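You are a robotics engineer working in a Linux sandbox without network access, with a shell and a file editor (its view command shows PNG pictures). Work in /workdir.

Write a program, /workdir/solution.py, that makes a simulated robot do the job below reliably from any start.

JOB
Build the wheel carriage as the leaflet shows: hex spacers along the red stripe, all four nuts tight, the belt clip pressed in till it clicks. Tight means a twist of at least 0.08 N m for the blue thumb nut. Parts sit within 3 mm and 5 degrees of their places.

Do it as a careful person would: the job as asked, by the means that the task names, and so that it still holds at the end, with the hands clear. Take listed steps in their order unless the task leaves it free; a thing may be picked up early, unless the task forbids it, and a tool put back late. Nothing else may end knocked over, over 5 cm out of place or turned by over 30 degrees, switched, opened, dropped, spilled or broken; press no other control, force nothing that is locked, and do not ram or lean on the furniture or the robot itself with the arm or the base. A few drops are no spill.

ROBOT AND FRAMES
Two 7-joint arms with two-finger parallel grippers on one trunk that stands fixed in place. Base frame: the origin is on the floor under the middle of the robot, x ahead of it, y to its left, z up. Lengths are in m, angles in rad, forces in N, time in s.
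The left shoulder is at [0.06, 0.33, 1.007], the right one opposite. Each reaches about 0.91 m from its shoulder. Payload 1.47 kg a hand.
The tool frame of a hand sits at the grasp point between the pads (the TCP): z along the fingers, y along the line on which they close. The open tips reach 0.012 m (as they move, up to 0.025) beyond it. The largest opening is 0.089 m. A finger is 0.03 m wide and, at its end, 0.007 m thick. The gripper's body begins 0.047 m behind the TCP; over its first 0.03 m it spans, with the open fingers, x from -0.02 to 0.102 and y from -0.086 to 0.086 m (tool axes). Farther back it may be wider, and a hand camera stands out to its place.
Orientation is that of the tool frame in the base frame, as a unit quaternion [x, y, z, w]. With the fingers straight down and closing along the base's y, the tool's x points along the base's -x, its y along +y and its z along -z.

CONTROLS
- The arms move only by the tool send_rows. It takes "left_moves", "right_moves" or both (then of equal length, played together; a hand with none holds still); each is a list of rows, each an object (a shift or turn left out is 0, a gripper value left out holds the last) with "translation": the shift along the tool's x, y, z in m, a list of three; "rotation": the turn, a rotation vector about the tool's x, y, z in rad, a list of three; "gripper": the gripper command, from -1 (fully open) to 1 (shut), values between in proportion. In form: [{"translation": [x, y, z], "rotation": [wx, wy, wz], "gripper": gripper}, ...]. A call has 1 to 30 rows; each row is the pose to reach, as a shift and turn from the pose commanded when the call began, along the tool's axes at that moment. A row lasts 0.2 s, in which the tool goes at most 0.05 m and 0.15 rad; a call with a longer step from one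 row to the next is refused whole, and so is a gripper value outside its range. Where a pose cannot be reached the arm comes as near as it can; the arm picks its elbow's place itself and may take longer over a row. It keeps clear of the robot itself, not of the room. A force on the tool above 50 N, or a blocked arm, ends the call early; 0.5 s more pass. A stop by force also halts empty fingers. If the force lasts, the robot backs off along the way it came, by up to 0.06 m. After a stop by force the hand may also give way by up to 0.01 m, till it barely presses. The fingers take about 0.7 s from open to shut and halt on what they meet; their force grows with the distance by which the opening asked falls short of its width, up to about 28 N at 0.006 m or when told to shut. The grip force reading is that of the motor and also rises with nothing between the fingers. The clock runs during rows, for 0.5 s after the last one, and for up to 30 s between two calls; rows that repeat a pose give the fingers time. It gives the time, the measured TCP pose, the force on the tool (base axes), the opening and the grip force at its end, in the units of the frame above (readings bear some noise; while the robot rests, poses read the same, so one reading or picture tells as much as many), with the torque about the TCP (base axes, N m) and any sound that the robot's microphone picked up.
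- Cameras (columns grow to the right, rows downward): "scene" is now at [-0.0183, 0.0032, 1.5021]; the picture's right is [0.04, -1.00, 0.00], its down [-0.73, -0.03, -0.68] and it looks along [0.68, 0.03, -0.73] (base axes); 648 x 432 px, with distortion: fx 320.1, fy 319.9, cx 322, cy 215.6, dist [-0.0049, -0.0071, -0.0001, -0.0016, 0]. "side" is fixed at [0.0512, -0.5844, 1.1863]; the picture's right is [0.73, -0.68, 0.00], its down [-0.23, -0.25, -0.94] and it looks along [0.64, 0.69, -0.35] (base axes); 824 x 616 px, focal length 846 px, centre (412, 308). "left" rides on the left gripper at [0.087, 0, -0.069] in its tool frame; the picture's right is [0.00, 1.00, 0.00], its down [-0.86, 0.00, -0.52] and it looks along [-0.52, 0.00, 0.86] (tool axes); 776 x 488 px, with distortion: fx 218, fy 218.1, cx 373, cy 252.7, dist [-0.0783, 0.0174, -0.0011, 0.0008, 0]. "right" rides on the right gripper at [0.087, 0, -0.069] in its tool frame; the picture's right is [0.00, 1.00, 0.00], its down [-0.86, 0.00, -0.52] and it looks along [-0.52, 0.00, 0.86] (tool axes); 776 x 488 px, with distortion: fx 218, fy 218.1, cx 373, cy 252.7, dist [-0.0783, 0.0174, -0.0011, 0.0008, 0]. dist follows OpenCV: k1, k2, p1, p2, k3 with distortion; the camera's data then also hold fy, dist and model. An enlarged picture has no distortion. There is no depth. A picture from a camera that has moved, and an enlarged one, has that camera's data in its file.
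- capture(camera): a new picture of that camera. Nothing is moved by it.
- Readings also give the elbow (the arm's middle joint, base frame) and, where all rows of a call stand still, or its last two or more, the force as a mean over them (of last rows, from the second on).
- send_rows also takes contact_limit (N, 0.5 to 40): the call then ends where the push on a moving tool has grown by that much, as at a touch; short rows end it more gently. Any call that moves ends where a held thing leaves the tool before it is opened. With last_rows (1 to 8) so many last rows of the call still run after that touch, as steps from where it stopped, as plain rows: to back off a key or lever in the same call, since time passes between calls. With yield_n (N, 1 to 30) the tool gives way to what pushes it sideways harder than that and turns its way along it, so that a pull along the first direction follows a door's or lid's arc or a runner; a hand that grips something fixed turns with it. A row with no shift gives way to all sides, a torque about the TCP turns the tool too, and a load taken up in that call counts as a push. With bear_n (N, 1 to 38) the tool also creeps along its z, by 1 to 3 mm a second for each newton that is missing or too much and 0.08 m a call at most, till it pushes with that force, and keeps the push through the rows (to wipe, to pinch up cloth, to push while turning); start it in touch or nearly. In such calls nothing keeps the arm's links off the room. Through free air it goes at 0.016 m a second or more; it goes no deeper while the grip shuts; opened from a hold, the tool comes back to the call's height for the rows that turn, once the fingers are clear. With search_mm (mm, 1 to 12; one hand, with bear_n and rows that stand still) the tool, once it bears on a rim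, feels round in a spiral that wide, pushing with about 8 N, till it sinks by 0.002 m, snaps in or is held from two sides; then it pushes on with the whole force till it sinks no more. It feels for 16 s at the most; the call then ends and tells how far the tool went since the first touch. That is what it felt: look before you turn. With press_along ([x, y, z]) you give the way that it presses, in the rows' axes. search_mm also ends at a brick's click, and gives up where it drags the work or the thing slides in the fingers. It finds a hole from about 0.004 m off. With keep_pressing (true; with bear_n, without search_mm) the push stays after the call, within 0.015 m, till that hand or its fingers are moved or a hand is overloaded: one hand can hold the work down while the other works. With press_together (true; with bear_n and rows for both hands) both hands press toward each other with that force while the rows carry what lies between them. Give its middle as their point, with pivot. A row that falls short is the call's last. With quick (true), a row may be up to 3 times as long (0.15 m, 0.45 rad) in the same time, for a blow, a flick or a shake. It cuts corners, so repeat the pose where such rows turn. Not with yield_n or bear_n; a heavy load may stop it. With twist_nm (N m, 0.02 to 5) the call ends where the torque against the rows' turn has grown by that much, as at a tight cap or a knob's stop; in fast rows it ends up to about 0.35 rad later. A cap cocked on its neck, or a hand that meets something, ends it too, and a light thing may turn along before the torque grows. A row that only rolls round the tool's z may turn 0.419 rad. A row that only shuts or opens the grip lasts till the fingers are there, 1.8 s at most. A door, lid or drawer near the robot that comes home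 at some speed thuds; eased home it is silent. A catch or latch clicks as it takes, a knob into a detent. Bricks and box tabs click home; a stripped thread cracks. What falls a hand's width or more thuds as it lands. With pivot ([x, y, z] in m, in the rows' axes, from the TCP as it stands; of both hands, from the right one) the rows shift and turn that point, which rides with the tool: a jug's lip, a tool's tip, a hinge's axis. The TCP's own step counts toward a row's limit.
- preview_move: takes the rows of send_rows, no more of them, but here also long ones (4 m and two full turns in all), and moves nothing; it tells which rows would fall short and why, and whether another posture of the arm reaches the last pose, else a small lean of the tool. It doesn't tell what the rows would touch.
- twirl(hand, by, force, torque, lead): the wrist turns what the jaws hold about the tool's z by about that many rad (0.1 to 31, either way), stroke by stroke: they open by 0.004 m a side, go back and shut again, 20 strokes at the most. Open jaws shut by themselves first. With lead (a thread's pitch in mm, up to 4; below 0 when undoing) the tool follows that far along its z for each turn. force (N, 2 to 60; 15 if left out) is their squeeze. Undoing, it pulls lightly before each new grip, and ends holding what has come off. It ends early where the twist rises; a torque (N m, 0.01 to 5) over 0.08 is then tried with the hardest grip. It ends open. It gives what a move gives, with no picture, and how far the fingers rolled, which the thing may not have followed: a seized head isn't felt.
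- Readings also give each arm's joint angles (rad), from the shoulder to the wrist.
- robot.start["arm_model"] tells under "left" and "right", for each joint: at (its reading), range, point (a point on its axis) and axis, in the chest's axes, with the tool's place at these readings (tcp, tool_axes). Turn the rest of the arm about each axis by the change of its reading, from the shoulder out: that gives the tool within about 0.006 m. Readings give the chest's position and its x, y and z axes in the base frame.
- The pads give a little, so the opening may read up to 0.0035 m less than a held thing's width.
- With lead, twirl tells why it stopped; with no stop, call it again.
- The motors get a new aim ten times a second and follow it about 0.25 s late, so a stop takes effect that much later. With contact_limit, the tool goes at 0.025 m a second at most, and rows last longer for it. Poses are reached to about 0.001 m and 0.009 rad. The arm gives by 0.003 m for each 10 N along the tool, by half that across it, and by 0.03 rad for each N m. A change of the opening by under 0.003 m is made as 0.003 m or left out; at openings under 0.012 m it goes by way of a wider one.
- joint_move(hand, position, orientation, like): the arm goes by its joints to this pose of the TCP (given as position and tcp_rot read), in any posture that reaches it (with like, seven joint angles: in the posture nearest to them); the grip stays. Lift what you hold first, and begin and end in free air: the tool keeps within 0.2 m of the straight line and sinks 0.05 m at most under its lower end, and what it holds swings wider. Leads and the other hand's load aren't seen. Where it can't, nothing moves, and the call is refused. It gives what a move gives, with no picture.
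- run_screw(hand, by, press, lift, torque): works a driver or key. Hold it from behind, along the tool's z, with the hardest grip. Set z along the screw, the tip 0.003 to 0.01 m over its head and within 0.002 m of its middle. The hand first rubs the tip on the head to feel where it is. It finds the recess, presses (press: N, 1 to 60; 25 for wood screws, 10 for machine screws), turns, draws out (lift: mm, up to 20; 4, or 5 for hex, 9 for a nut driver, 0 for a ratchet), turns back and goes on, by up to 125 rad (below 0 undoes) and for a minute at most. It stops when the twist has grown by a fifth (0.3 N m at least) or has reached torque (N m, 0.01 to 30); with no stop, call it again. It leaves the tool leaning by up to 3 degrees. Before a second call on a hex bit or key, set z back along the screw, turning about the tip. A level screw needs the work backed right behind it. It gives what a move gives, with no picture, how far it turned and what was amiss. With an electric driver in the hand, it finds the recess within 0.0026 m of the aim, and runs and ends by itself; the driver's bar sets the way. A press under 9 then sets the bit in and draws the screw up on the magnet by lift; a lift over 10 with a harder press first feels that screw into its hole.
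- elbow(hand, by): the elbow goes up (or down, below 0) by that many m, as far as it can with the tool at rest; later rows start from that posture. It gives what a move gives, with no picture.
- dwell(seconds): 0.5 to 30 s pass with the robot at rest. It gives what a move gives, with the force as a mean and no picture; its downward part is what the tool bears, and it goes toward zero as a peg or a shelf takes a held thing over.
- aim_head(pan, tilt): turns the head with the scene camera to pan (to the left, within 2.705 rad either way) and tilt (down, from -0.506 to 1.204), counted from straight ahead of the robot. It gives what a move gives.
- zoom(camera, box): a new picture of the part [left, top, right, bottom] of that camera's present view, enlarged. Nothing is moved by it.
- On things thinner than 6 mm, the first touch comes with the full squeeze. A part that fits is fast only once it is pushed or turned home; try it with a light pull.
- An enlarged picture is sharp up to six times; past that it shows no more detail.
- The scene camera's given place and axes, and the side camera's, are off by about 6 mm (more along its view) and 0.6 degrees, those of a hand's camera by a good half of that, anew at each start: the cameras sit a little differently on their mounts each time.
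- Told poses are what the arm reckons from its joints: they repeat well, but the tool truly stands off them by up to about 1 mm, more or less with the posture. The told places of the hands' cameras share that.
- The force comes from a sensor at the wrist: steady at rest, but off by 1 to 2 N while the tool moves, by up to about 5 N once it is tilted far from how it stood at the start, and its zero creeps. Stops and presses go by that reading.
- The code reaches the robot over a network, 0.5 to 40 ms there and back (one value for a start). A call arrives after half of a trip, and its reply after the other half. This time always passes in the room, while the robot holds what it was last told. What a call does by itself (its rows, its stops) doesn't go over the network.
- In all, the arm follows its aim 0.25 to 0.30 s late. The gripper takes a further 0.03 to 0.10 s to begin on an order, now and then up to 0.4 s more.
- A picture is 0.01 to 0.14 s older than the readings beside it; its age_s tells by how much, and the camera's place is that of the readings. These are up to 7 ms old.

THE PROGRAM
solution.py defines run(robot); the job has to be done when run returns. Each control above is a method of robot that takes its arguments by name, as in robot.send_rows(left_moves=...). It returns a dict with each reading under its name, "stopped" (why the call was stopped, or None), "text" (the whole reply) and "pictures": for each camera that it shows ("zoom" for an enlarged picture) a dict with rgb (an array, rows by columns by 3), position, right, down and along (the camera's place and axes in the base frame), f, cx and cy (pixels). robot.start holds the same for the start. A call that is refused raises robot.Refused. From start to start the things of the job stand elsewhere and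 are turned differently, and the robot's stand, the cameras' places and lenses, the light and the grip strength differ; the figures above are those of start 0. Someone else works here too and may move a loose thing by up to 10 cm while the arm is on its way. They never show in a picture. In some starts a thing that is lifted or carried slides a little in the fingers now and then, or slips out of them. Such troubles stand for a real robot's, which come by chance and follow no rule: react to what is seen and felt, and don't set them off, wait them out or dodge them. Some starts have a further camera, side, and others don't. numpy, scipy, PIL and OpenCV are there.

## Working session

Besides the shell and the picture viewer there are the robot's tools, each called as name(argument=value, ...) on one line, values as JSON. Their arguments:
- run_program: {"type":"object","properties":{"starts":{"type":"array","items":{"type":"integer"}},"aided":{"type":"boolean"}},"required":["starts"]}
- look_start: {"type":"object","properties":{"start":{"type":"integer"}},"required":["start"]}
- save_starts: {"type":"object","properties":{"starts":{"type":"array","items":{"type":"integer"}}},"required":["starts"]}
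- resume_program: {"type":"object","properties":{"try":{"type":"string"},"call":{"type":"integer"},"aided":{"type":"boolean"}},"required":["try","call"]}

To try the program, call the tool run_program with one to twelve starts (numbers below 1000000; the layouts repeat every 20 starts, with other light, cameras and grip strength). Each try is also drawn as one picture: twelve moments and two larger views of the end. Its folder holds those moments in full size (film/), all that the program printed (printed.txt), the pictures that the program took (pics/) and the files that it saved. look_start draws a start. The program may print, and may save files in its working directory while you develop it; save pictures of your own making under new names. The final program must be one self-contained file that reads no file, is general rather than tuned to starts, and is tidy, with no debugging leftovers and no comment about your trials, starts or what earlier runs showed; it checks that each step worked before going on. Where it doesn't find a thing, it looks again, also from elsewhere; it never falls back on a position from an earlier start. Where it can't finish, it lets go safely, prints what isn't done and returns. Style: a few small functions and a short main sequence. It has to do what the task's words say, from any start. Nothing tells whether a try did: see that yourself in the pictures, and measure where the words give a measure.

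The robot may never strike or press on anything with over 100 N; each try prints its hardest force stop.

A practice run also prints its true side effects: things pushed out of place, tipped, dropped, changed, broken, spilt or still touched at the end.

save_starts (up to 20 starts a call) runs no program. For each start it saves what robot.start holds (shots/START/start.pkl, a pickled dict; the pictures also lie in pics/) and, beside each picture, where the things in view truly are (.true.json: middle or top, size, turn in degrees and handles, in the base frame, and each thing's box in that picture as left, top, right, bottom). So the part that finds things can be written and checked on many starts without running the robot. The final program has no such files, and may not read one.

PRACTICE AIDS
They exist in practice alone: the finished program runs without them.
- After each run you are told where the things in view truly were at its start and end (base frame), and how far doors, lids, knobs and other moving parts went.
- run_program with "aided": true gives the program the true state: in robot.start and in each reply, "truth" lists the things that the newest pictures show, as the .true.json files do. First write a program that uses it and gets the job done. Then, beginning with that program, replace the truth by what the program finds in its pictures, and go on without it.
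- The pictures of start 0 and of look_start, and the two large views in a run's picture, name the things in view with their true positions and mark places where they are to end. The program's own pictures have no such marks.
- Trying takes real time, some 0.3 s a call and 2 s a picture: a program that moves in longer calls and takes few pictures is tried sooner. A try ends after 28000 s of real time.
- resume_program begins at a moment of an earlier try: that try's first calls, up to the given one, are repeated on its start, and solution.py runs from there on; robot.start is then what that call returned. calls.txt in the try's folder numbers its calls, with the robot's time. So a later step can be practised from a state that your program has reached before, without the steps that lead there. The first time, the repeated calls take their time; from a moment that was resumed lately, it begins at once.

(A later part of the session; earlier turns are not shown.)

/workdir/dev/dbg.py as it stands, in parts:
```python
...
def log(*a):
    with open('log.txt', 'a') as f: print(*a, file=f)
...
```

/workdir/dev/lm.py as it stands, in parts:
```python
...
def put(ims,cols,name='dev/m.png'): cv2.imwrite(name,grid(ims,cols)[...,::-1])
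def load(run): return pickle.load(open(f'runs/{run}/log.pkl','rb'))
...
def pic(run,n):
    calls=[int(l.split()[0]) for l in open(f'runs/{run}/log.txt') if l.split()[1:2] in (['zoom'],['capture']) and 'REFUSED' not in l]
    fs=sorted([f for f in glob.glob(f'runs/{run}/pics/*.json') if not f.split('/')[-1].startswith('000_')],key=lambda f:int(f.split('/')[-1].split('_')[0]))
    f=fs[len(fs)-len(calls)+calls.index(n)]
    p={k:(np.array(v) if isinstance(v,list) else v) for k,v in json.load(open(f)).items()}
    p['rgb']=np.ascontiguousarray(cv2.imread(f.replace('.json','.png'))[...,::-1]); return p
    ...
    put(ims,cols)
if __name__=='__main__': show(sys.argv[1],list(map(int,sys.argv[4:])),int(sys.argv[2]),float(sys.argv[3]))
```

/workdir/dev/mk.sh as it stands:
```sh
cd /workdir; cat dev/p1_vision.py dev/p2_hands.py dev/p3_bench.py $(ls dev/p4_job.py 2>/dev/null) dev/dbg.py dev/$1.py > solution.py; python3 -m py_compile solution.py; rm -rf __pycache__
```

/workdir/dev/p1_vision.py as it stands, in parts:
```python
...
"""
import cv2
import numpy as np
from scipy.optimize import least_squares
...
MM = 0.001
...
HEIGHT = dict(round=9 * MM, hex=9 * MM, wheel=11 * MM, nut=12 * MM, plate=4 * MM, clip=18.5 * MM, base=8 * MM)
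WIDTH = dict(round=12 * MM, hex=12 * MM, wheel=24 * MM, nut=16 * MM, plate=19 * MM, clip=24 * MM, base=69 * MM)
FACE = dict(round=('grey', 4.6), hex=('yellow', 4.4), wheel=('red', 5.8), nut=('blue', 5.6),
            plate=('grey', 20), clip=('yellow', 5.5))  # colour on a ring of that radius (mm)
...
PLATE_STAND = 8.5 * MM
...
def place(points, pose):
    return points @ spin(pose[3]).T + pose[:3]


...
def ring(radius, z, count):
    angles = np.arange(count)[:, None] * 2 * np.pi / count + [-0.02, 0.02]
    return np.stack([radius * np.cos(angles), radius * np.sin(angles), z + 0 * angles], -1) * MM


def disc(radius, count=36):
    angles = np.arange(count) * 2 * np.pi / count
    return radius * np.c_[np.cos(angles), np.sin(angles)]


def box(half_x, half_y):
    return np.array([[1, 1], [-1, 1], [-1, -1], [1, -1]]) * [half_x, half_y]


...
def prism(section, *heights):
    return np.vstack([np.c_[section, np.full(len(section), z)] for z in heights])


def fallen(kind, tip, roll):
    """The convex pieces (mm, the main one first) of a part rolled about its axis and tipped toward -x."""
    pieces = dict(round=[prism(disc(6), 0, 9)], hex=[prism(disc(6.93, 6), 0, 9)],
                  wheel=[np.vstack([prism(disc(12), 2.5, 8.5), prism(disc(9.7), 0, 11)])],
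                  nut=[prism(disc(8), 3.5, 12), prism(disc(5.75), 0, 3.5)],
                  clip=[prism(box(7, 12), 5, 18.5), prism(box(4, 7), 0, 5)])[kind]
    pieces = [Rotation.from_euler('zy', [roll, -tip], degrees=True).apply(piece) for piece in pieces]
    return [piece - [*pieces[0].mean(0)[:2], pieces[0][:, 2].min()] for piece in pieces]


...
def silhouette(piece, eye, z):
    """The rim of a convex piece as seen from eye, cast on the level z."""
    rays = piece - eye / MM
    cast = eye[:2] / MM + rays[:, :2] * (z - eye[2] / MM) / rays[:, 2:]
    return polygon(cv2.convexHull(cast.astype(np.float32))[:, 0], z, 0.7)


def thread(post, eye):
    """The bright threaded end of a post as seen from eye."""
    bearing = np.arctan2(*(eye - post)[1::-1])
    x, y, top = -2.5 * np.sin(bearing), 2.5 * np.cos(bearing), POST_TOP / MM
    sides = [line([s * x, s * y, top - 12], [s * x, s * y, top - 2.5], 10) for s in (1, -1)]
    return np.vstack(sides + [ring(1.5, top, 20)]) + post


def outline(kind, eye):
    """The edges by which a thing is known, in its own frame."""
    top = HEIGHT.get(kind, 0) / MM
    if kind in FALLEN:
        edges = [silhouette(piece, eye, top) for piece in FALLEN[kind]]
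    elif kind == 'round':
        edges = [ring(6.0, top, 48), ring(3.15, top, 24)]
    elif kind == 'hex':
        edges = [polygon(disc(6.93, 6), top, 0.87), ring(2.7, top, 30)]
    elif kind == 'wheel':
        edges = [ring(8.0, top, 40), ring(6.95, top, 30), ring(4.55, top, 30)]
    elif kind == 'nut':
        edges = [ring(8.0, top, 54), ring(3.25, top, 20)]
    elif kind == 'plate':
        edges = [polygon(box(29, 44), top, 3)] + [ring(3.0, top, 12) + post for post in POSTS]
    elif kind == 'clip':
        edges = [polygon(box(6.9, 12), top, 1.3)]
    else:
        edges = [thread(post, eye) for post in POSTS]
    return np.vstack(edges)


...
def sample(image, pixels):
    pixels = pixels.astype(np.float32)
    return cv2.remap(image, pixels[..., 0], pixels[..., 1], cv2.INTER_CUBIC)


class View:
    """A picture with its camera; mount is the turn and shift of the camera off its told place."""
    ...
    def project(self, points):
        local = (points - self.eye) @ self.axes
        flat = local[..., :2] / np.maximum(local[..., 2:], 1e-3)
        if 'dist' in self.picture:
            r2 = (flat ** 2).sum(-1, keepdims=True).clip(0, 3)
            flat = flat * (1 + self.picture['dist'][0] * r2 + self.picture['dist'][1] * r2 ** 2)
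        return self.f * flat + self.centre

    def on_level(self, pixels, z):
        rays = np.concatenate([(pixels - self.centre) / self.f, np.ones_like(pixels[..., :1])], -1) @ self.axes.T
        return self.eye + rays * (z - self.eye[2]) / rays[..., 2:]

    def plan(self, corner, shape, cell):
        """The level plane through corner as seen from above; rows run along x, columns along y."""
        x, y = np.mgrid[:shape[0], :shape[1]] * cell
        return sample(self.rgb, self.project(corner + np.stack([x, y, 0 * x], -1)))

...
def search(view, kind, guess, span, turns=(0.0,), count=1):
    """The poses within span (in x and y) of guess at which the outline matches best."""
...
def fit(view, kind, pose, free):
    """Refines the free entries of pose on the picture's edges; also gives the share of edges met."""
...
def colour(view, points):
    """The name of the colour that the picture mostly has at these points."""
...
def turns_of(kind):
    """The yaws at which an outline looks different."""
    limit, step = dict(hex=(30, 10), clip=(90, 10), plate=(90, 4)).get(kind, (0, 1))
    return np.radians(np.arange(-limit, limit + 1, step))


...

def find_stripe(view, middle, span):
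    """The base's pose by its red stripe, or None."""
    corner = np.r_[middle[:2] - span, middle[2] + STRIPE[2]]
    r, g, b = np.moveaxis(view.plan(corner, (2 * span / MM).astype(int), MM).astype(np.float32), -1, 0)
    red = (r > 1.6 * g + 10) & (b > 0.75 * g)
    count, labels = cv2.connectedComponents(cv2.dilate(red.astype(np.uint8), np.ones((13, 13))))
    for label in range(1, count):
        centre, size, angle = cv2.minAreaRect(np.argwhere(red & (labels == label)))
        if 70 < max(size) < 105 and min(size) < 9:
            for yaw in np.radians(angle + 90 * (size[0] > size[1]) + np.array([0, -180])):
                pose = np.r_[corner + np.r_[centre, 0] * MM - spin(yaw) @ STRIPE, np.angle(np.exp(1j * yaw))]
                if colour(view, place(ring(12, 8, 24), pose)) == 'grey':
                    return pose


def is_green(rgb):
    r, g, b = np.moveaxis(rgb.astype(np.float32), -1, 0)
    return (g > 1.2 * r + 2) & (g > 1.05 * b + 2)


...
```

View /workdir/dev/m.png

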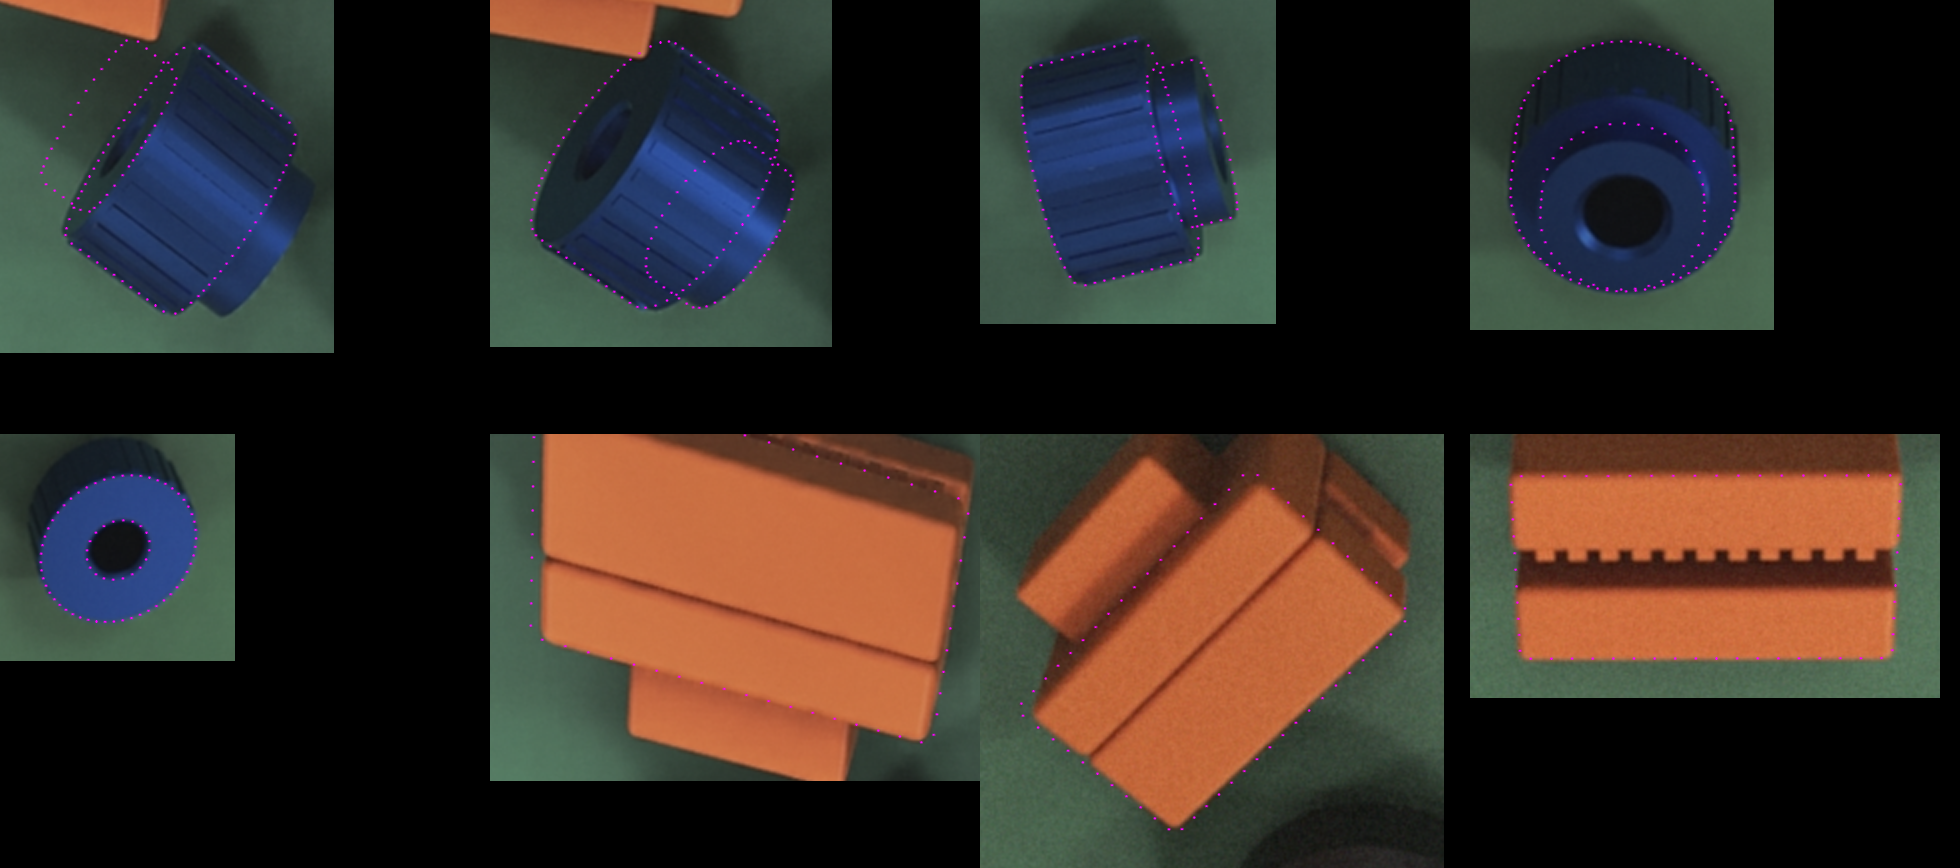

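```bash
cd /workdir; python3 - <<'P'
s=open('dev/p1_vision.py').read()
a=s.index("def fallen("); b=s.index("def thread(")
s=s[:a]+'''def solid(kind, tip=0, roll=0):
    """The convex pieces (the main one first) of a part that is rolled about its axis and tipped toward -x."""
    pieces = dict(round=[prism(disc(6), 0, 9)], hex=[prism(disc(6.93, 6), 0, 9)],
                  wheel=[np.vstack([prism(disc(12), 2.5, 8.5), prism(disc(9.7), 0, 11)])],
                  nut=[prism(disc(8), 3.5, 12), prism(disc(5.75), 0, 3.5)],
                  clip=[prism(box(7, 12), 5, 18.5), prism(box(4, 7), 0, 5)])[kind]
    pieces = [Rotation.from_euler('zy', [roll, -tip], degrees=True).apply(piece * MM) for piece in pieces]
    return [piece - [*pieces[0].mean(0)[:2], np.vstack(pieces)[:, 2].min()] for piece in pieces]


# The ways in which the small parts can come to rest; the bare name stands for upright.
RESTS = {kind: solid(kind) for kind in ('round', 'hex', 'wheel', 'nut', 'clip')}
FALLEN = {'round on its side': solid('round', 90), 'hex on its side': solid('hex', 90, 30),
          'wheel on its side': solid('wheel', 90), 'nut on its side': solid('nut', 90),
          'nut upside down': solid('nut', 180), 'clip on its side': solid('clip', 90),
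          'clip on its end': solid('clip', 90, 90), 'clip upside down': solid('clip', 180)}
RESTS.update(FALLEN)
HEIGHT.update({rest: np.vstack(pieces)[:, 2].max() for rest, pieces in FALLEN.items()})
WIDTH.update({rest: np.ptp(np.vstack(pieces)[:, :2], axis=0).max() for rest, pieces in FALLEN.items()})


'''+s[b:]
s=s.replace('''    if kind in FALLEN:
        edges = [silhouette(piece, eye, top) for piece in FALLEN[kind]]
    elif kind == 'round':''','''    if kind == 'round':''')
s=s.replace('''def find_stripe(''','''def stands_out(rgb):
    """Where a picture differs from its surroundings other than by being in shade."""
    near, around = cv2.medianBlur(rgb, 3), cv2.medianBlur(rgb, 101)
    ratio = np.log((near + 10.0) / (around + 10.0))
    return ~is_green(near) & ((np.ptp(ratio, axis=2) > 0.2) | (ratio.mean(2) > 0.3) | (ratio.mean(2) < -1.1))


def match(view, rests, guess, span):
    """The overlap, name and pose of the rest whose silhouette best covers a thing within span of guess."""
    cell, rim, z = 0.5 * MM, 64, guess[2] + 7 * MM
    reach, best = int(span / cell), (0.0, None, guess)
    things = stands_out(view.plan(np.r_[guess[:2] - (reach + rim) * cell, z], [2 * (reach + rim) + 1] * 2, cell))
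    for rest, yaw in itertools.product(rests, np.radians(np.arange(0, 360, 7.5))):
        mask = np.zeros((2 * rim + 1, 2 * rim + 1), np.uint8)
        for piece in RESTS[rest]:
            cast = view.on_level(view.project(place(piece, np.r_[guess[:3], yaw])), z) - guess[:3]
            cv2.fillConvexPoly(mask, cv2.convexHull(np.int32(8 * (cast[:, 1::-1] / cell + rim))), 1, shift=3)
        inside, near = [cv2.matchTemplate(np.uint8(things), m, cv2.TM_CCORR) for m in (mask, cv2.dilate(mask, np.ones((13, 13))))]
        _, overlap, _, pixel = cv2.minMaxLoc(inside / (mask.sum() + near - inside))
        if overlap > best[0]:
            best = overlap, rest, np.r_[guess[:2] + (np.array(pixel[::-1]) - reach) * cell, guess[2], yaw]
    return best


def find_stripe(''')
s=s.replace("import cv2\n","import itertools\n\nimport cv2\n")
open('dev/p1_vision.py','w').write(s)
P
grep -n "zoom right" -A1 runs/020_start9/log.txt | grep -B1 "fit nut" | cut -c1-80 | tr '\n' ' '; echo
cat > dev/t8.py <<'P'
import sys,time; sys.path.insert(0,'dev')
from lm import *
from p1_vision import *
np.set_printoptions(precision=2,suppress=True,linewidth=200)
def lastS(run):
    return eval([l for l in open(f'runs/{run}/log.txt') if l.startswith('STATE')][-1][6:])
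def view(run,n,h):
    m,f,_=lastS(run)[2][h]; return View(pic(run,n),np.array(m)),f
def draw(v,sh,p,size=200):
    c=np.r_[p[:2]-0.025,p[2]+0.007]; big=v.plan(c-[.02,.02,0],(180,180),0.0005); m=stands_out(big)[40:140,40:140]
    im=v.plan(c,(size,size),0.05/size)
    for piece in RESTS.get(sh,[]):
        cast=(v.on_level(v.project(place(piece,p)),c[2])-c)[:,1::-1]/(0.05/size)
        cv2.polylines(im,[cv2.convexHull(np.int32(cast*8))],True,(255,0,255),1,cv2.LINE_AA,3)
    mm_=cv2.resize(np.uint8(m)*255,(size,size),interpolation=0)
    cv2.putText(im,str(sh),(2,12),0,0.4,(255,255,0),1)
    return np.hstack([im,np.dstack([mm_]*3)])
def test(cases,span=0.015):
  ims=[]
  for run,n,kind,xy in cases:
    v,f=view(run,n,int(xy[1]<0)); t=time.time()
    rests=[k for k in RESTS if k.startswith(kind)]
    q,sh,p=match(v,rests,np.r_[xy,f,0],span); t=time.time()-t
    res=[match(v,[k],p,0.005) for k in rests]
    e=fit(v,kind,search(v,kind,np.r_[p[:3],0],0.008,turns_of(kind))[0],[0,1,3] if kind in('hex','clip') else [0,1])[1]
    print(run,n,'f',int(v.f),[(r[1][len(kind):],round(r[0],2)) for r in res],'edge %.2f'%e,'%.1fs'%t, colour(v,place(ring(4,8,24),p)))
    q,sh,p=max(res,key=lambda r:r[0]); ims.append(draw(v,sh,p))
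  put(ims,4)
if __name__=='__main__':
  test((('020_start10',218,'nut',(.751,-.053)),('020_start10',220,'nut',(.751,-.053)),('020_start10',224,'nut',(.703,-.029)),('020_start9',197,'nut',(.693,-.091)),('020_start9',125,'nut',(.681,-.084)),('020_start9',139,'nut',(.693,-.091)),('020_start10',218,'clip',(.730,-.05)),('020_start7',217,'clip',(.748,-.05)),('020_start7',187,'clip',(.776,-.172)),('020_start7',185,'clip',(.776,-.172)),('019_start3',268,'round',(.627,.129)),('019_start3',115,'round',(.625,.187)),('019_start6',92,'hex',(.76,.071)),('020_start7',128,'nut',(.685,-.086)),('020_start7',132,'nut',(.685,-.086)),('020_start7',127,'nut',(.685,-.086))))
P
python3 dev/t8.py
```

```text
155:125 zoom right  156-    fit nut [672.72, -88.76, 747.87, 0.0] share 0.88 -- 158:127 zoom right  159-    fit nut [672.4, -88.64, 747.87, 0.0] share 0.76 -- 162:130 zoom right  163-    fit nut [672.15, -88.82, 747.87, 0.0] share 0.89 -- 165:132 zoom right  166-    fit nut [672.2, -88.4, 747.87, 0.0] share 0.82 -- 175:139 zoom right  176-    fit nut [692.93, -92.01, 747.87, 0.0] share 0.65 -- 178:141 zoom right  179-    fit nut [692.37, -91.44, 747.87, 0.0] share 0.43 -- 186:146 zoom right  187-    fit nut [693.04, -91.88, 747.87, 0.0] share 0.65 -- 189:148 zoom right  190-    fit nut [692.11, -91.42, 747.87, 0.0] share 0.42 -- 197:153 zoom right  198-    fit nut [692.68, -91.91, 747.87, 0.0] share 0.68 -- 200:155 zoom right  201-    fit nut [692.68, -91.19, 747.87, 0.0] share 0.46 
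020_start10 218 f 1021 [('', 0.79), (' on its side', 0.92), (' upside down', 0.83)] edge 0.20 0.5s blue
020_start10 220 f 1288 [('', 0.81), (' on its side', 0.87), (' upside down', 0.83)] edge 0.32 0.5s blue
020_start10 224 f 1289 [('', 0.8), (' on its side', 0.94), (' upside down', 0.83)] edge 0.23 0.4s blue
020_start9 197 f 1291 [('', 0.94), (' on its side', 0.93), (' upside down', 0.97)] edge 0.38 0.5s blue
020_start9 125 f 1238 [('', 0.95), (' on its side', 0.93), (' upside down', 0.96)] edge 0.85 0.5s blue
020_start9 139 f 1253 [('', 0.97), (' on its side', 0.94), (' upside down', 0.97)] edge 0.59 0.4s blue
020_start10 218 f 1021 [('', 0.82), (' on its side', 0.81), (' on its end', 0.76), (' upside down', 0.84)] edge 0.50 0.6s yellow
020_start7 217 f 1065 [('', 0.83), (' on its side', 0.9), (' on its end', 0.81), (' upside down', 0.83)] edge 0.62 0.6s yellow
020_start7 187 f 1294 [('', 0.94), (' on its side', 0.9), (' on its end', 0.71), (' upside down', 0.94)] edge 0.95 0.6s yellow
020_start7 185 f 1288 [('', 0.95), (' on its side', 0.95), (' on its end', 0.74), (' upside down', 0.93)] edge 0.93 0.6s yellow
019_start3 268 f 399 [('', 0.68), (' on its side', 0.79)] edge 0.31 0.3s grey
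019_start3 115 f 1206 [('', 0.72), (' on its side', 0.75)] edge 0.85 0.3s grey
019_start6 92 f 399 [('', 0.86), (' on its side', 0.9)] edge 0.32 0.3s yellow
020_start7 128 f 852 [('', 0.84), (' on its side', 0.82), (' upside down', 0.83)] edge 0.77 0.5s blue
020_start7 132 f 1265 [('', 0.58), (' on its side', 0.58), (' upside down', 0.56)] edge 0.68 0.5s blue
020_start7 127 f 1294 [('', 0.82), (' on its side', 0.81), (' upside down', 0.82)] edge 0.77 0.5s blue
```

View /workdir/dev/m.png

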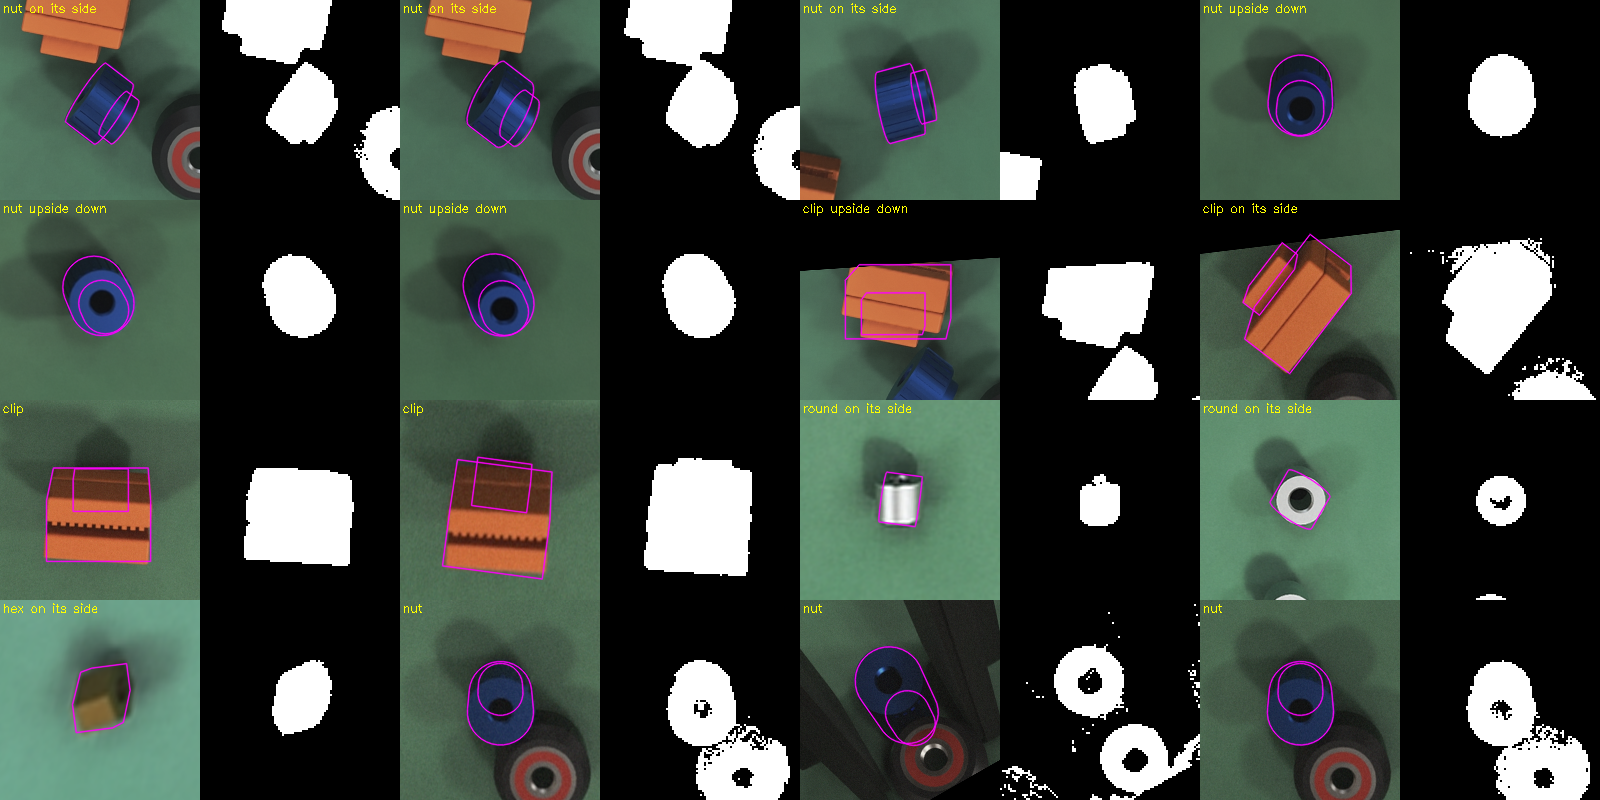

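```bash
cd /workdir; cat > dev/t9.py <<'P'
import sys,re; sys.path.insert(0,'dev')
from t8 import *
import p1_vision as V, collections
st=collections.defaultdict(list)
o=V.outline
def o2(kind,eye):
    if kind=='nut': return np.vstack([ring(8.0,12,44),ring(3.25,12,36)])
    return o(kind,eye)
for run in ['019_start%d'%i for i in (3,4,5,6)]+['020_start%d'%i for i in (7,8,9,10)]:
    L=open(f'runs/{run}/log.txt').read().split('\n'); S=lastS(run); z=None
    calls=[int(l.split()[0]) for l in L if l.split()[1:2] in (['zoom'],['capture'])]
    fs=sorted([f for f in glob.glob(f'runs/{run}/pics/*.json') if not f.split('/')[-1].startswith('000_')],key=lambda f:int(f.split('/')[-1].split('_')[0]))
    for i,l in enumerate(L):
        w=l.split()
        if w[1:2]==['send_rows']: z=eval(re.search(r' p (\[.*?\])',l)[1])[2]
        if w[:1]==['fit'] and w[1] in FACE and L[i-1].split()[1:2]==['zoom']:
            p=np.array(eval(re.search(r'(\[.*?\])',l)[1]))/[1e3,1e3,1e3,57.296]; q=float(w[-1])
            if p[2]>0.7585 or (p[2]>0.752 and w[1]!='plate'): continue
            stage='far' if z>900 else 'over' if z>820 else 'grip'
            n,h=int(L[i-1].split()[0]),L[i-1].split()[2]=='right'
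            v=View(pic(run,n),np.array(S[2][h][0]))
            rgb=np.median(sample(v.rgb,v.project(place(ring(FACE[w[1]][1],HEIGHT[w[1]]/MM,24),p))).reshape(-1,3),0)+1
            q2=0
            if w[1]=='nut':
                V.outline=o2; q2=fit(v,'nut',search(v,'nut',p,0.004)[0],[0,1])[1]; V.outline=o
            st[w[1],stage].append((q,rgb[2]/rgb[1],rgb[0]/rgb[1],q2,run[-2:],n))
for k in sorted(st):
    a=np.array([x[:4] for x in st[k]])
    print(k,len(a),'share',np.sort(a[:,0])[:8],'b/g',np.sort(a[:,1])[[0,1,2,-3,-2,-1]],'r/g',np.sort(a[:,2])[[0,1,-2,-1]])
    if k[0]=='nut': print('   ',[(x[4],x[5],x[0],round(x[3],2)) for x in st[k]])
P
python3 dev/t9.py; python3 - <<'P'
import numpy as np,pickle
for s in range(20):
    try: d=pickle.load(open(f'/workdir/shots/{s}/start.pkl','rb'))
    except Exception: continue
    print(s,[(np.round(d[h+'_position'],2).tolist(),round(d[h+'_joint angles'][6],2)) for h in('left','right')],end='; ' if s%2==0 else '\n')
P
```

```text
('clip', 'far') 4 share [0.88 0.89 0.89 0.89] b/g [0.56 0.56 0.59 0.56 0.59 0.59] r/g [1.68 1.73 1.75 1.88]
('clip', 'grip') 8 share [0.5  0.54 0.59 0.59 0.61 0.66 0.7  0.77] b/g [0.69 0.71 0.71 0.74 0.76 0.77] r/g [1.67 1.72 1.89 1.93]
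('clip', 'over') 4 share [0.88 0.88 0.88 0.91] b/g [0.56 0.56 0.58 0.56 0.58 0.6 ] r/g [1.66 1.73 1.76 1.88]
('hex', 'far') 29 share [0.22 0.26 0.26 0.26 0.26 0.28 0.33 0.33] b/g [0.45 0.45 0.46 0.65 0.66 0.69] r/g [0.84 0.84 1.38 1.38]
('hex', 'grip') 38 share [0.58 0.6  0.67 0.68 0.71 0.72 0.73 0.77] b/g [0.46 0.48 0.48 0.61 0.61 0.61] r/g [1.   1.08 1.35 1.35]
('hex', 'over') 19 share [1. 1. 1. 1. 1. 1. 1. 1.] b/g [0.45 0.46 0.46 0.53 0.53 0.53] r/g [1.25 1.25 1.42 1.42]
('nut', 'far') 19 share [0.22 0.3  0.32 0.61 0.64 0.65 0.65 0.65] b/g [1.72 1.76 1.77 1.97 1.97 2.04] r/g [0.59 0.59 0.64 0.66]
    [('t7', 125, 0.97, np.float64(0.91)), ('t7', 140, 0.95, np.float64(0.89)), ('t7', 157, 0.92, np.float64(0.9)), ('t7', 171, 0.8, np.float64(0.78)), ('t8', 124, 0.88, np.float64(0.85)), ('t8', 139, 0.65, np.float64(0.52)), ('t8', 146, 0.64, np.float64(0.54)), ('t8', 153, 0.61, np.float64(0.52)), ('t9', 125, 0.88, np.float64(0.82)), ('t9', 139, 0.65, np.float64(0.5)), ('t9', 146, 0.65, np.float64(0.49)), ('t9', 153, 0.68, np.float64(0.52)), ('10', 123, 0.88, np.float64(0.84)), ('10', 138, 0.91, np.float64(0.91)), ('10', 153, 0.3, np.float64(0.24)), ('10', 154, 0.74, np.float64(0.66)), ('10', 168, 0.22, np.float64(0.2)), ('10', 169, 0.32, np.float64(0.18)), ('10', 170, 0.76, np.float64(0.69))]
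('nut', 'grip') 19 share [0.47 0.51 0.55 0.57 0.58 0.64 0.65 0.73] b/g [1.26 1.29 1.31 1.64 1.67 1.67] r/g [0.71 0.71 0.83 0.86]
    [('t7', 132, 0.58, np.float64(0.61)), ('t7', 147, 0.51, np.float64(0.59)), ('t7', 149, 0.64, np.float64(0.66)), ('t7', 162, 0.65, np.float64(0.59)), ('t7', 164, 0.47, np.float64(0.5)), ('t7', 176, 0.57, np.float64(0.61)), ('t7', 178, 0.55, np.float64(0.6)), ('t8', 129, 0.89, np.float64(0.84)), ('t8', 131, 0.77, np.float64(0.81)), ('t9', 130, 0.89, np.float64(0.85)), ('t9', 132, 0.82, np.float64(0.85)), ('10', 128, 0.86, np.float64(0.88)), ('10', 130, 0.77, np.float64(0.84)), ('10', 143, 0.92, np.float64(0.9)), ('10', 145, 0.73, np.float64(0.8)), ('10', 159, 0.89, np.float64(0.89)), ('10', 161, 0.77, np.float64(0.79)), ('10', 175, 0.89, np.float64(0.92)), ('10', 177, 0.8, np.float64(0.81))]
('nut', 'over') 16 share [0.36 0.42 0.43 0.43 0.46 0.47 0.69 0.7 ] b/g [1.63 1.68 1.7  1.88 1.9  1.9 ] r/g [0.6  0.6  0.68 0.68]
    [('t7', 127, 0.8, np.float64(0.69)), ('t7', 142, 0.76, np.float64(0.7)), ('t7', 159, 0.69, np.float64(0.7)), ('t7', 173, 0.7, np.float64(0.66)), ('t8', 126, 0.7, np.float64(0.69)), ('t8', 141, 0.43, np.float64(0.39)), ('t8', 148, 0.47, np.float64(0.32)), ('t8', 155, 0.36, np.float64(0.35)), ('t9', 127, 0.76, np.float64(0.76)), ('t9', 141, 0.43, np.float64(0.34)), ('t9', 148, 0.42, np.float64(0.39)), ('t9', 155, 0.46, np.float64(0.38)), ('10', 125, 0.77, np.float64(0.68)), ('10', 140, 0.74, np.float64(0.66)), ('10', 156, 0.76, np.float64(0.66)), ('10', 172, 0.74, np.float64(0.68))]
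('plate', 'far') 7 share [0.45 1.   1.   1.   1.   1.   1.  ] b/g [0.98 0.98 0.98 0.99 1.   1.05] r/g [0.95 0.98 1.02 1.02]
('plate', 'grip') 12 share [0.74 0.75 0.76 0.78 0.79 0.8  0.86 0.89] b/g [0.95 0.95 0.95 0.98 1.02 1.03] r/g [0.95 0.97 1.04 1.05]
('plate', 'over') 6 share [1. 1. 1. 1. 1. 1.] b/g [0.98 0.98 0.99 0.99 1.   1.05] r/g [0.96 0.98 1.02 1.02]
('round', 'far') 28 share [0.26 0.26 0.26 0.32 0.33 0.33 0.36 0.36] b/g [0.96 0.96 0.97 1.03 1.03 1.04] r/g [0.96 0.96 1.03 1.04]
('round', 'grip') 36 share [0.39 0.51 0.54 0.54 0.56 0.61 0.62 0.68] b/g [0.92 0.92 0.93 1.03 1.03 1.04] r/g [0.96 0.97 1.06 1.06]
('round', 'over') 18 share [0.83 0.86 0.88 0.88 0.88 0.89 0.89 0.9 ] b/g [0.97 0.98 0.98 1.02 1.02 1.04] r/g [0.96 0.98 1.02 1.03]
('wheel', 'far') 26 share [1. 1. 1. 1. 1. 1. 1. 1.] b/g [0.89 0.89 0.9  1.   1.   1.  ] r/g [2.16 2.24 2.5  2.54]
('wheel', 'grip') 52 share [0.7  0.71 0.71 0.73 0.74 0.75 0.82 0.83] b/g [0.9  0.9  0.91 1.02 1.02 1.04] r/g [1.51 1.54 2.12 2.18]
('wheel', 'over') 26 share [1. 1. 1. 1. 1. 1. 1. 1.] b/g [0.89 0.89 0.89 0.98 0.98 0.99] r/g [2.23 2.27 2.57 2.66]
0 [([0.48, 0.22, 1.01], -2.83), ([0.36, -0.16, 1.09], -2.4)]; 1 [([0.44, 0.15, 1.02], -2.66), ([0.45, -0.25, 1.09], -2.38)]
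2 [([0.43, 0.17, 1.02], -2.68), ([0.57, -0.29, 1.0], -2.63)]; 3 [([0.44, 0.15, 1.03], -2.65), ([0.42, -0.2, 1.02], -2.42)]
4 [([0.44, 0.16, 1.07], -2.66), ([0.27, -0.53, 1.0], 2.34)]; 5 [([0.44, 0.13, 1.02], -2.62), ([0.42, -0.2, 1.09], -2.44)]
6 [([0.43, 0.17, 1.05], -2.67), ([0.37, -0.14, 1.08], -2.43)]; 7 [([0.36, 0.14, 1.09], -2.42), ([0.4, -0.23, 1.08], -2.43)]
8 [([0.44, 0.15, 1.05], -2.65), ([0.42, -0.19, 1.04], -2.42)]; 9 [([0.48, 0.24, 1.0], -2.53), ([0.56, -0.3, 1.01], -2.6)]
10 [([0.36, 0.15, 1.09], -2.42), ([0.36, -0.14, 1.08], -2.43)]; 11 [([0.45, 0.67, 1.01], 2.42), ([0.43, -0.17, 1.02], -2.44)]
12 [([0.43, 0.17, 1.06], -2.67), ([0.43, -0.16, 1.03], -2.45)]; 13 [([0.44, 0.15, 1.04], -2.66), ([0.43, -0.17, 1.06], -2.43)]
14 [([0.48, 0.23, 1.01], -2.54), ([0.41, -0.21, 1.04], -2.41)]; 15 [([0.42, 0.19, 1.05], -2.69), ([0.43, -0.18, 1.03], -2.44)]
16 [([0.43, 0.17, 1.03], -2.52), ([0.57, -0.29, 1.01], -2.66)]; 17 [([0.42, 0.19, 1.04], -2.69), ([0.54, -0.22, 0.99], -2.5)]
18 [([0.42, 0.19, 1.09], -2.58), ([0.27, -0.54, 1.09], 2.38)]; 19 [([0.43, 0.18, 1.01], -2.69), ([0.44, -0.15, 1.02], -2.46)]
```

```bash
cd /workdir; grep -E "send_rows left" runs/018_start1/log.txt | cut -c1-150 | sed -n '1,16p'; cat > dev/t10.py <<'P'
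import sys; sys.path.insert(0,'dev')
from t8 import *
import p1_vision as V
# nut: upright against upside-down outline
o=V.outline
def o2(kind,eye):
    if kind=='nut upside down': return np.vstack([ring(5.75,12,40),ring(3.25,12,20),ring(8,8.5,30)])
    return o(kind,eye)
V.outline=o2
for run,ns,xy in (('020_start9',(139,141,148,155),(.693,-.091)),('020_start8',(139,141,148,155),(.657,-.131)),('020_start9',(125,127),(.6725,-.0887)),('020_start7',(125,127),(.686,-.0865)),('020_start10',(123,125),(.679,-.084))):
  for n in ns:
    v,f=view(run,n,1)
    print(run,n,[round(fit(v,k,search(v,k,np.r_[xy,f,0],0.008)[0],[0,1])[1],2) for k in('nut','nut upside down')])
# tilted / flat plate
for run,ns,xy in (('020_start9',(187,190,192),(.773,.116)),('020_start8',(186,),(.778,.114)),('020_start10',(211,),(.774,.111)),('020_start7',(213,223,225),(.777,.114))):
  for n in ns:
    try: v,f=view(run,n,0)
    except Exception as e: print(run,n,e); continue
    p,q=fit(v,'plate',search(v,'plate',np.r_[xy,f+PLATE_STAND,0],0.03,turns_of('plate'))[0],[0,1,2,3]); print(run,n,int(v.f),p*[1e3,1e3,1e3,57.3],round(q,2))
# tipping geometry: tool frame (x, h), finger corners rounded r=3
def tipping(rest,t1,shift,t2=-1.05):
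    pts=np.vstack(FALLEN[rest])*1e3; u1=np.array([-np.sin(t1),np.cos(t1)]); f1=np.array([-np.cos(t1),-np.sin(t1)])
    low=lambda u:min(np.array([s*12,3])@u-3 for s in(1,-1))
    origin=(low(u1)-0.0)*u1+shift*f1     # the part's origin on the mat; shift ahead of the finger's middle
    P=origin+pts[:,:1]*f1+pts[:,2:]*u1
    c=origin+FALLEN[rest][0][:,2].mean()*1e3*u1
    u2=np.array([-np.sin(t2),np.cos(t2)])
    print('%-20s t1 %.2f shift %d centre in tool'%(rest,t1,shift),c,'gap %.1f'%((P@u2).min()-low(u2)),'residual %.0f'%(90-np.degrees(t1-t2)))
for r,t,s in (('round on its side',.1,9),('hex on its side',.1,9),('wheel on its side',.26,8),('wheel on its side',.26,10),('nut on its side',.26,5),('nut on its side',.26,7),('nut upside down',.2,7),('nut upside down',.17,8),('clip on its side',.4,1),('clip on its side',.4,3),('clip on its end',.4,5),('clip upside down',.3,6)): tipping(r,t,s)
P
grep -n "zoom left" runs/020_start9/log.txt | tail -4 | cut -c1-30; grep -n "zoom left" runs/020_start8/log.txt | tail -2| cut -c1-30; grep -n "zoom left" runs/020_start10/log.txt | tail -2| cut -c1-30;python3 dev/t10.py
```

```text
8 send_rows left 13  p [561.1, 230.9, 965.1] e [-90.6, 0.3, -0.0] F [-0.4, -0.6, -0.8] T [0.1, -0.08, 0.02] w 88.8 0.1 el [0.15, 0.32, 1.29] t 440.0 r
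13 send_rows left 14  p [634.7, 13.6, 849.0] e [-91.5, -0.2, 0.0] F [-0.5, -0.4, -0.8] T [0.06, -0.08, 0.01] w 21.5 0.0 el [0.28, 0.24, 1.18] t 450.7 
15 send_rows left 8 {'contact_limit': 3} p [634.6, 17.1, 820.5] e [-91.5, -0.2, 0.0] F [-0.7, -0.6, -0.6] T [0.09, -0.12, 0.01] w 21.5 0.0 el [0.29, 0
16 send_rows left 4  p [634.5, 16.7, 821.0] e [-22.8, -0.1, 0.0] F [-0.6, -0.3, -1.1] T [0.05, -0.11, 0.01] w 21.5 0.1 el [0.25, 0.17, 1.17] t 454.9 r
17 send_rows left 11 {'twist_nm': 0.12} p [635.1, 16.7, 820.6] e [127.7, 0.5, 0.0] F [0.6, -0.9, 2.4] T [0.09, -0.08, 0.03] w 14.9 27.9 el [0.29, 0.24
18 send_rows left 11  p [634.9, 17.1, 820.3] e [-22.5, -0.2, -0.2] F [-0.3, -0.7, -0.9] T [0.11, -0.07, 0.01] w 22.1 0.0 el [0.25, 0.17, 1.17] t 461.6
19 send_rows left 11 {'twist_nm': 0.12} p [634.1, 16.8, 819.9] e [127.9, 0.3, 0.0] F [-0.9, 0.3, 1.7] T [0.12, -0.03, 0.01] w 15.8 28.0 el [0.29, 0.24
20 send_rows left 11  p [634.9, 17.6, 821.2] e [-22.8, -0.4, -0.0] F [-0.6, -0.7, -1.2] T [0.12, -0.11, 0.01] w 22.1 0.1 el [0.25, 0.17, 1.17] t 467.6
21 send_rows left 11 {'twist_nm': 0.12} p [634.7, 17.9, 820.5] e [127.9, 0.2, -0.2] F [-2.5, 1.9, 2.6] T [0.12, -0.06, 0.02] w 15.5 27.6 el [0.29, 0.2
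22 send_rows left 11  p [634.2, 17.2, 820.2] e [-22.7, -0.2, -0.1] F [-0.6, -0.7, -1.0] T [0.11, -0.09, 0.01] w 22.4 0.0 el [0.25, 0.17, 1.17] t 474.3
23 send_rows left 11 {'twist_nm': 0.12} p [635.3, 16.6, 820.3] e [127.7, 0.5, 0.0] F [1.1, -0.1, 2.0] T [0.14, -0.07, 0.02] w 15.2 28.2 el [0.29, 0.24
24 send_rows left 11  p [634.4, 18.0, 820.1] e [-22.5, -0.0, -0.2] F [-0.8, -0.3, -1.0] T [0.06, -0.13, 0.0] w 22.4 0.1 el [0.25, 0.17, 1.17] t 480.4 
25 send_rows left 11 {'twist_nm': 0.12} p [634.4, 16.8, 820.1] e [127.7, 0.3, 0.1] F [-0.1, -0.2, 1.4] T [0.15, -0.1, 0.0] w 15.8 27.4 el [0.29, 0.24,
26 send_rows left 11  p [634.2, 16.8, 820.5] e [-22.8, -0.1, -0.3] F [-0.6, -0.8, -1.0] T [0.14, -0.1, 0.01] w 22.1 0.2 el [0.25, 0.17, 1.17] t 487.1 
27 send_rows left 11 {'twist_nm': 0.12} p [634.9, 18.0, 819.9] e [128.0, 0.1, -0.1] F [-0.7, 1.6, 1.6] T [0.16, -0.06, 0.01] w 14.9 27.6 el [0.29, 0.2
28 send_rows left 11  p [634.7, 17.7, 819.9] e [-22.6, -0.0, -0.2] F [-0.5, -0.8, -1.3] T [0.12, -0.08, 0.01] w 22.1 0.0 el [0.25, 0.17, 1.17] t 493.6
240:183 zoom left 
245:187 zoom left 
250:190 zoom left 
252:192 zoom left 
239:182 zoom left 
244:186 zoom left 
272:206 zoom left 
277:210 zoom left 
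020_start9 139 [np.float64(0.61), np.float64(0.53)]
020_start9 141 [np.float64(0.41), np.float64(0.42)]
020_start9 148 [np.float64(0.38), np.float64(0.41)]
020_start9 155 [np.float64(0.34), np.float64(0.39)]
020_start8 139 [np.float64(0.62), np.float64(0.32)]
020_start8 141 [np.float64(0.45), np.float64(0.4)]
020_start8 148 [np.float64(0.36), np.float64(0.37)]
020_start8 155 [np.float64(0.38), np.float64(0.36)]
020_start9 125 [np.float64(0.85), np.float64(0.27)]
020_start9 127 [np.float64(0.76), np.float64(0.19)]
020_start7 125 [np.float64(0.96), np.float64(0.42)]
020_start7 127 [np.float64(0.77), np.float64(0.24)]
020_start10 123 [np.float64(0.88), np.float64(0.4)]
020_start10 125 [np.float64(0.72), np.float64(0.1)]
020_start9 187 399 [771.37 117.6  751.23  -5.99] 0.58
020_start9 190 942 [771.45 116.03 756.73  -1.59] 0.22
020_start9 192 1291 [768.44 118.42 756.62  -6.4 ] 0.31
020_start8 186 399 [778.43 114.54 746.06  -2.49] 0.95
020_start10 211 320 [779.01 111.01 757.18  -4.63] 0.65
020_start7 213 399 [774.4  119.09 756.4   -6.81] 0.49
020_start7 223 963 [774.39 115.81 756.76  -6.83] 0.26
020_start7 225 1291 [774.31 112.68 756.08  -6.72] 0.27
round on its side    t1 0.10 shift 9 centre in tool [-9.43  3.86] gap -0.9 residual 24
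hex on its side      t1 0.10 shift 9 centre in tool [-9.43  3.87] gap -0.9 residual 24
wheel on its side    t1 0.26 shift 8 centre in tool [-10.     6.46] gap -1.4 residual 15
wheel on its side    t1 0.26 shift 10 centre in tool [-11.93   5.95] gap -3.3 residual 15
nut on its side      t1 0.26 shift 5 centre in tool [-6.07  3.37] gap -0.6 residual 15
nut on its side      t1 0.26 shift 7 centre in tool [-8.    2.85] gap -2.6 residual 15
nut upside down      t1 0.20 shift 7 centre in tool [-7.22  0.38] gap -3.1 residual 18
nut upside down      t1 0.17 shift 8 centre in tool [-8.25  0.79] gap -3.8 residual 20
clip on its side     t1 0.40 shift 1 centre in tool [-1.74  1.54] gap -1.0 residual 7
clip on its side     t1 0.40 shift 3 centre in tool [-3.58  0.76] gap -3.0 residual 7
clip on its end      t1 0.40 shift 5 centre in tool [-7.37  4.58] gap -4.7 residual 7
clip upside down     t1 0.30 shift 6 centre in tool [-6.64  1.16] gap -1.6 residual 13
```

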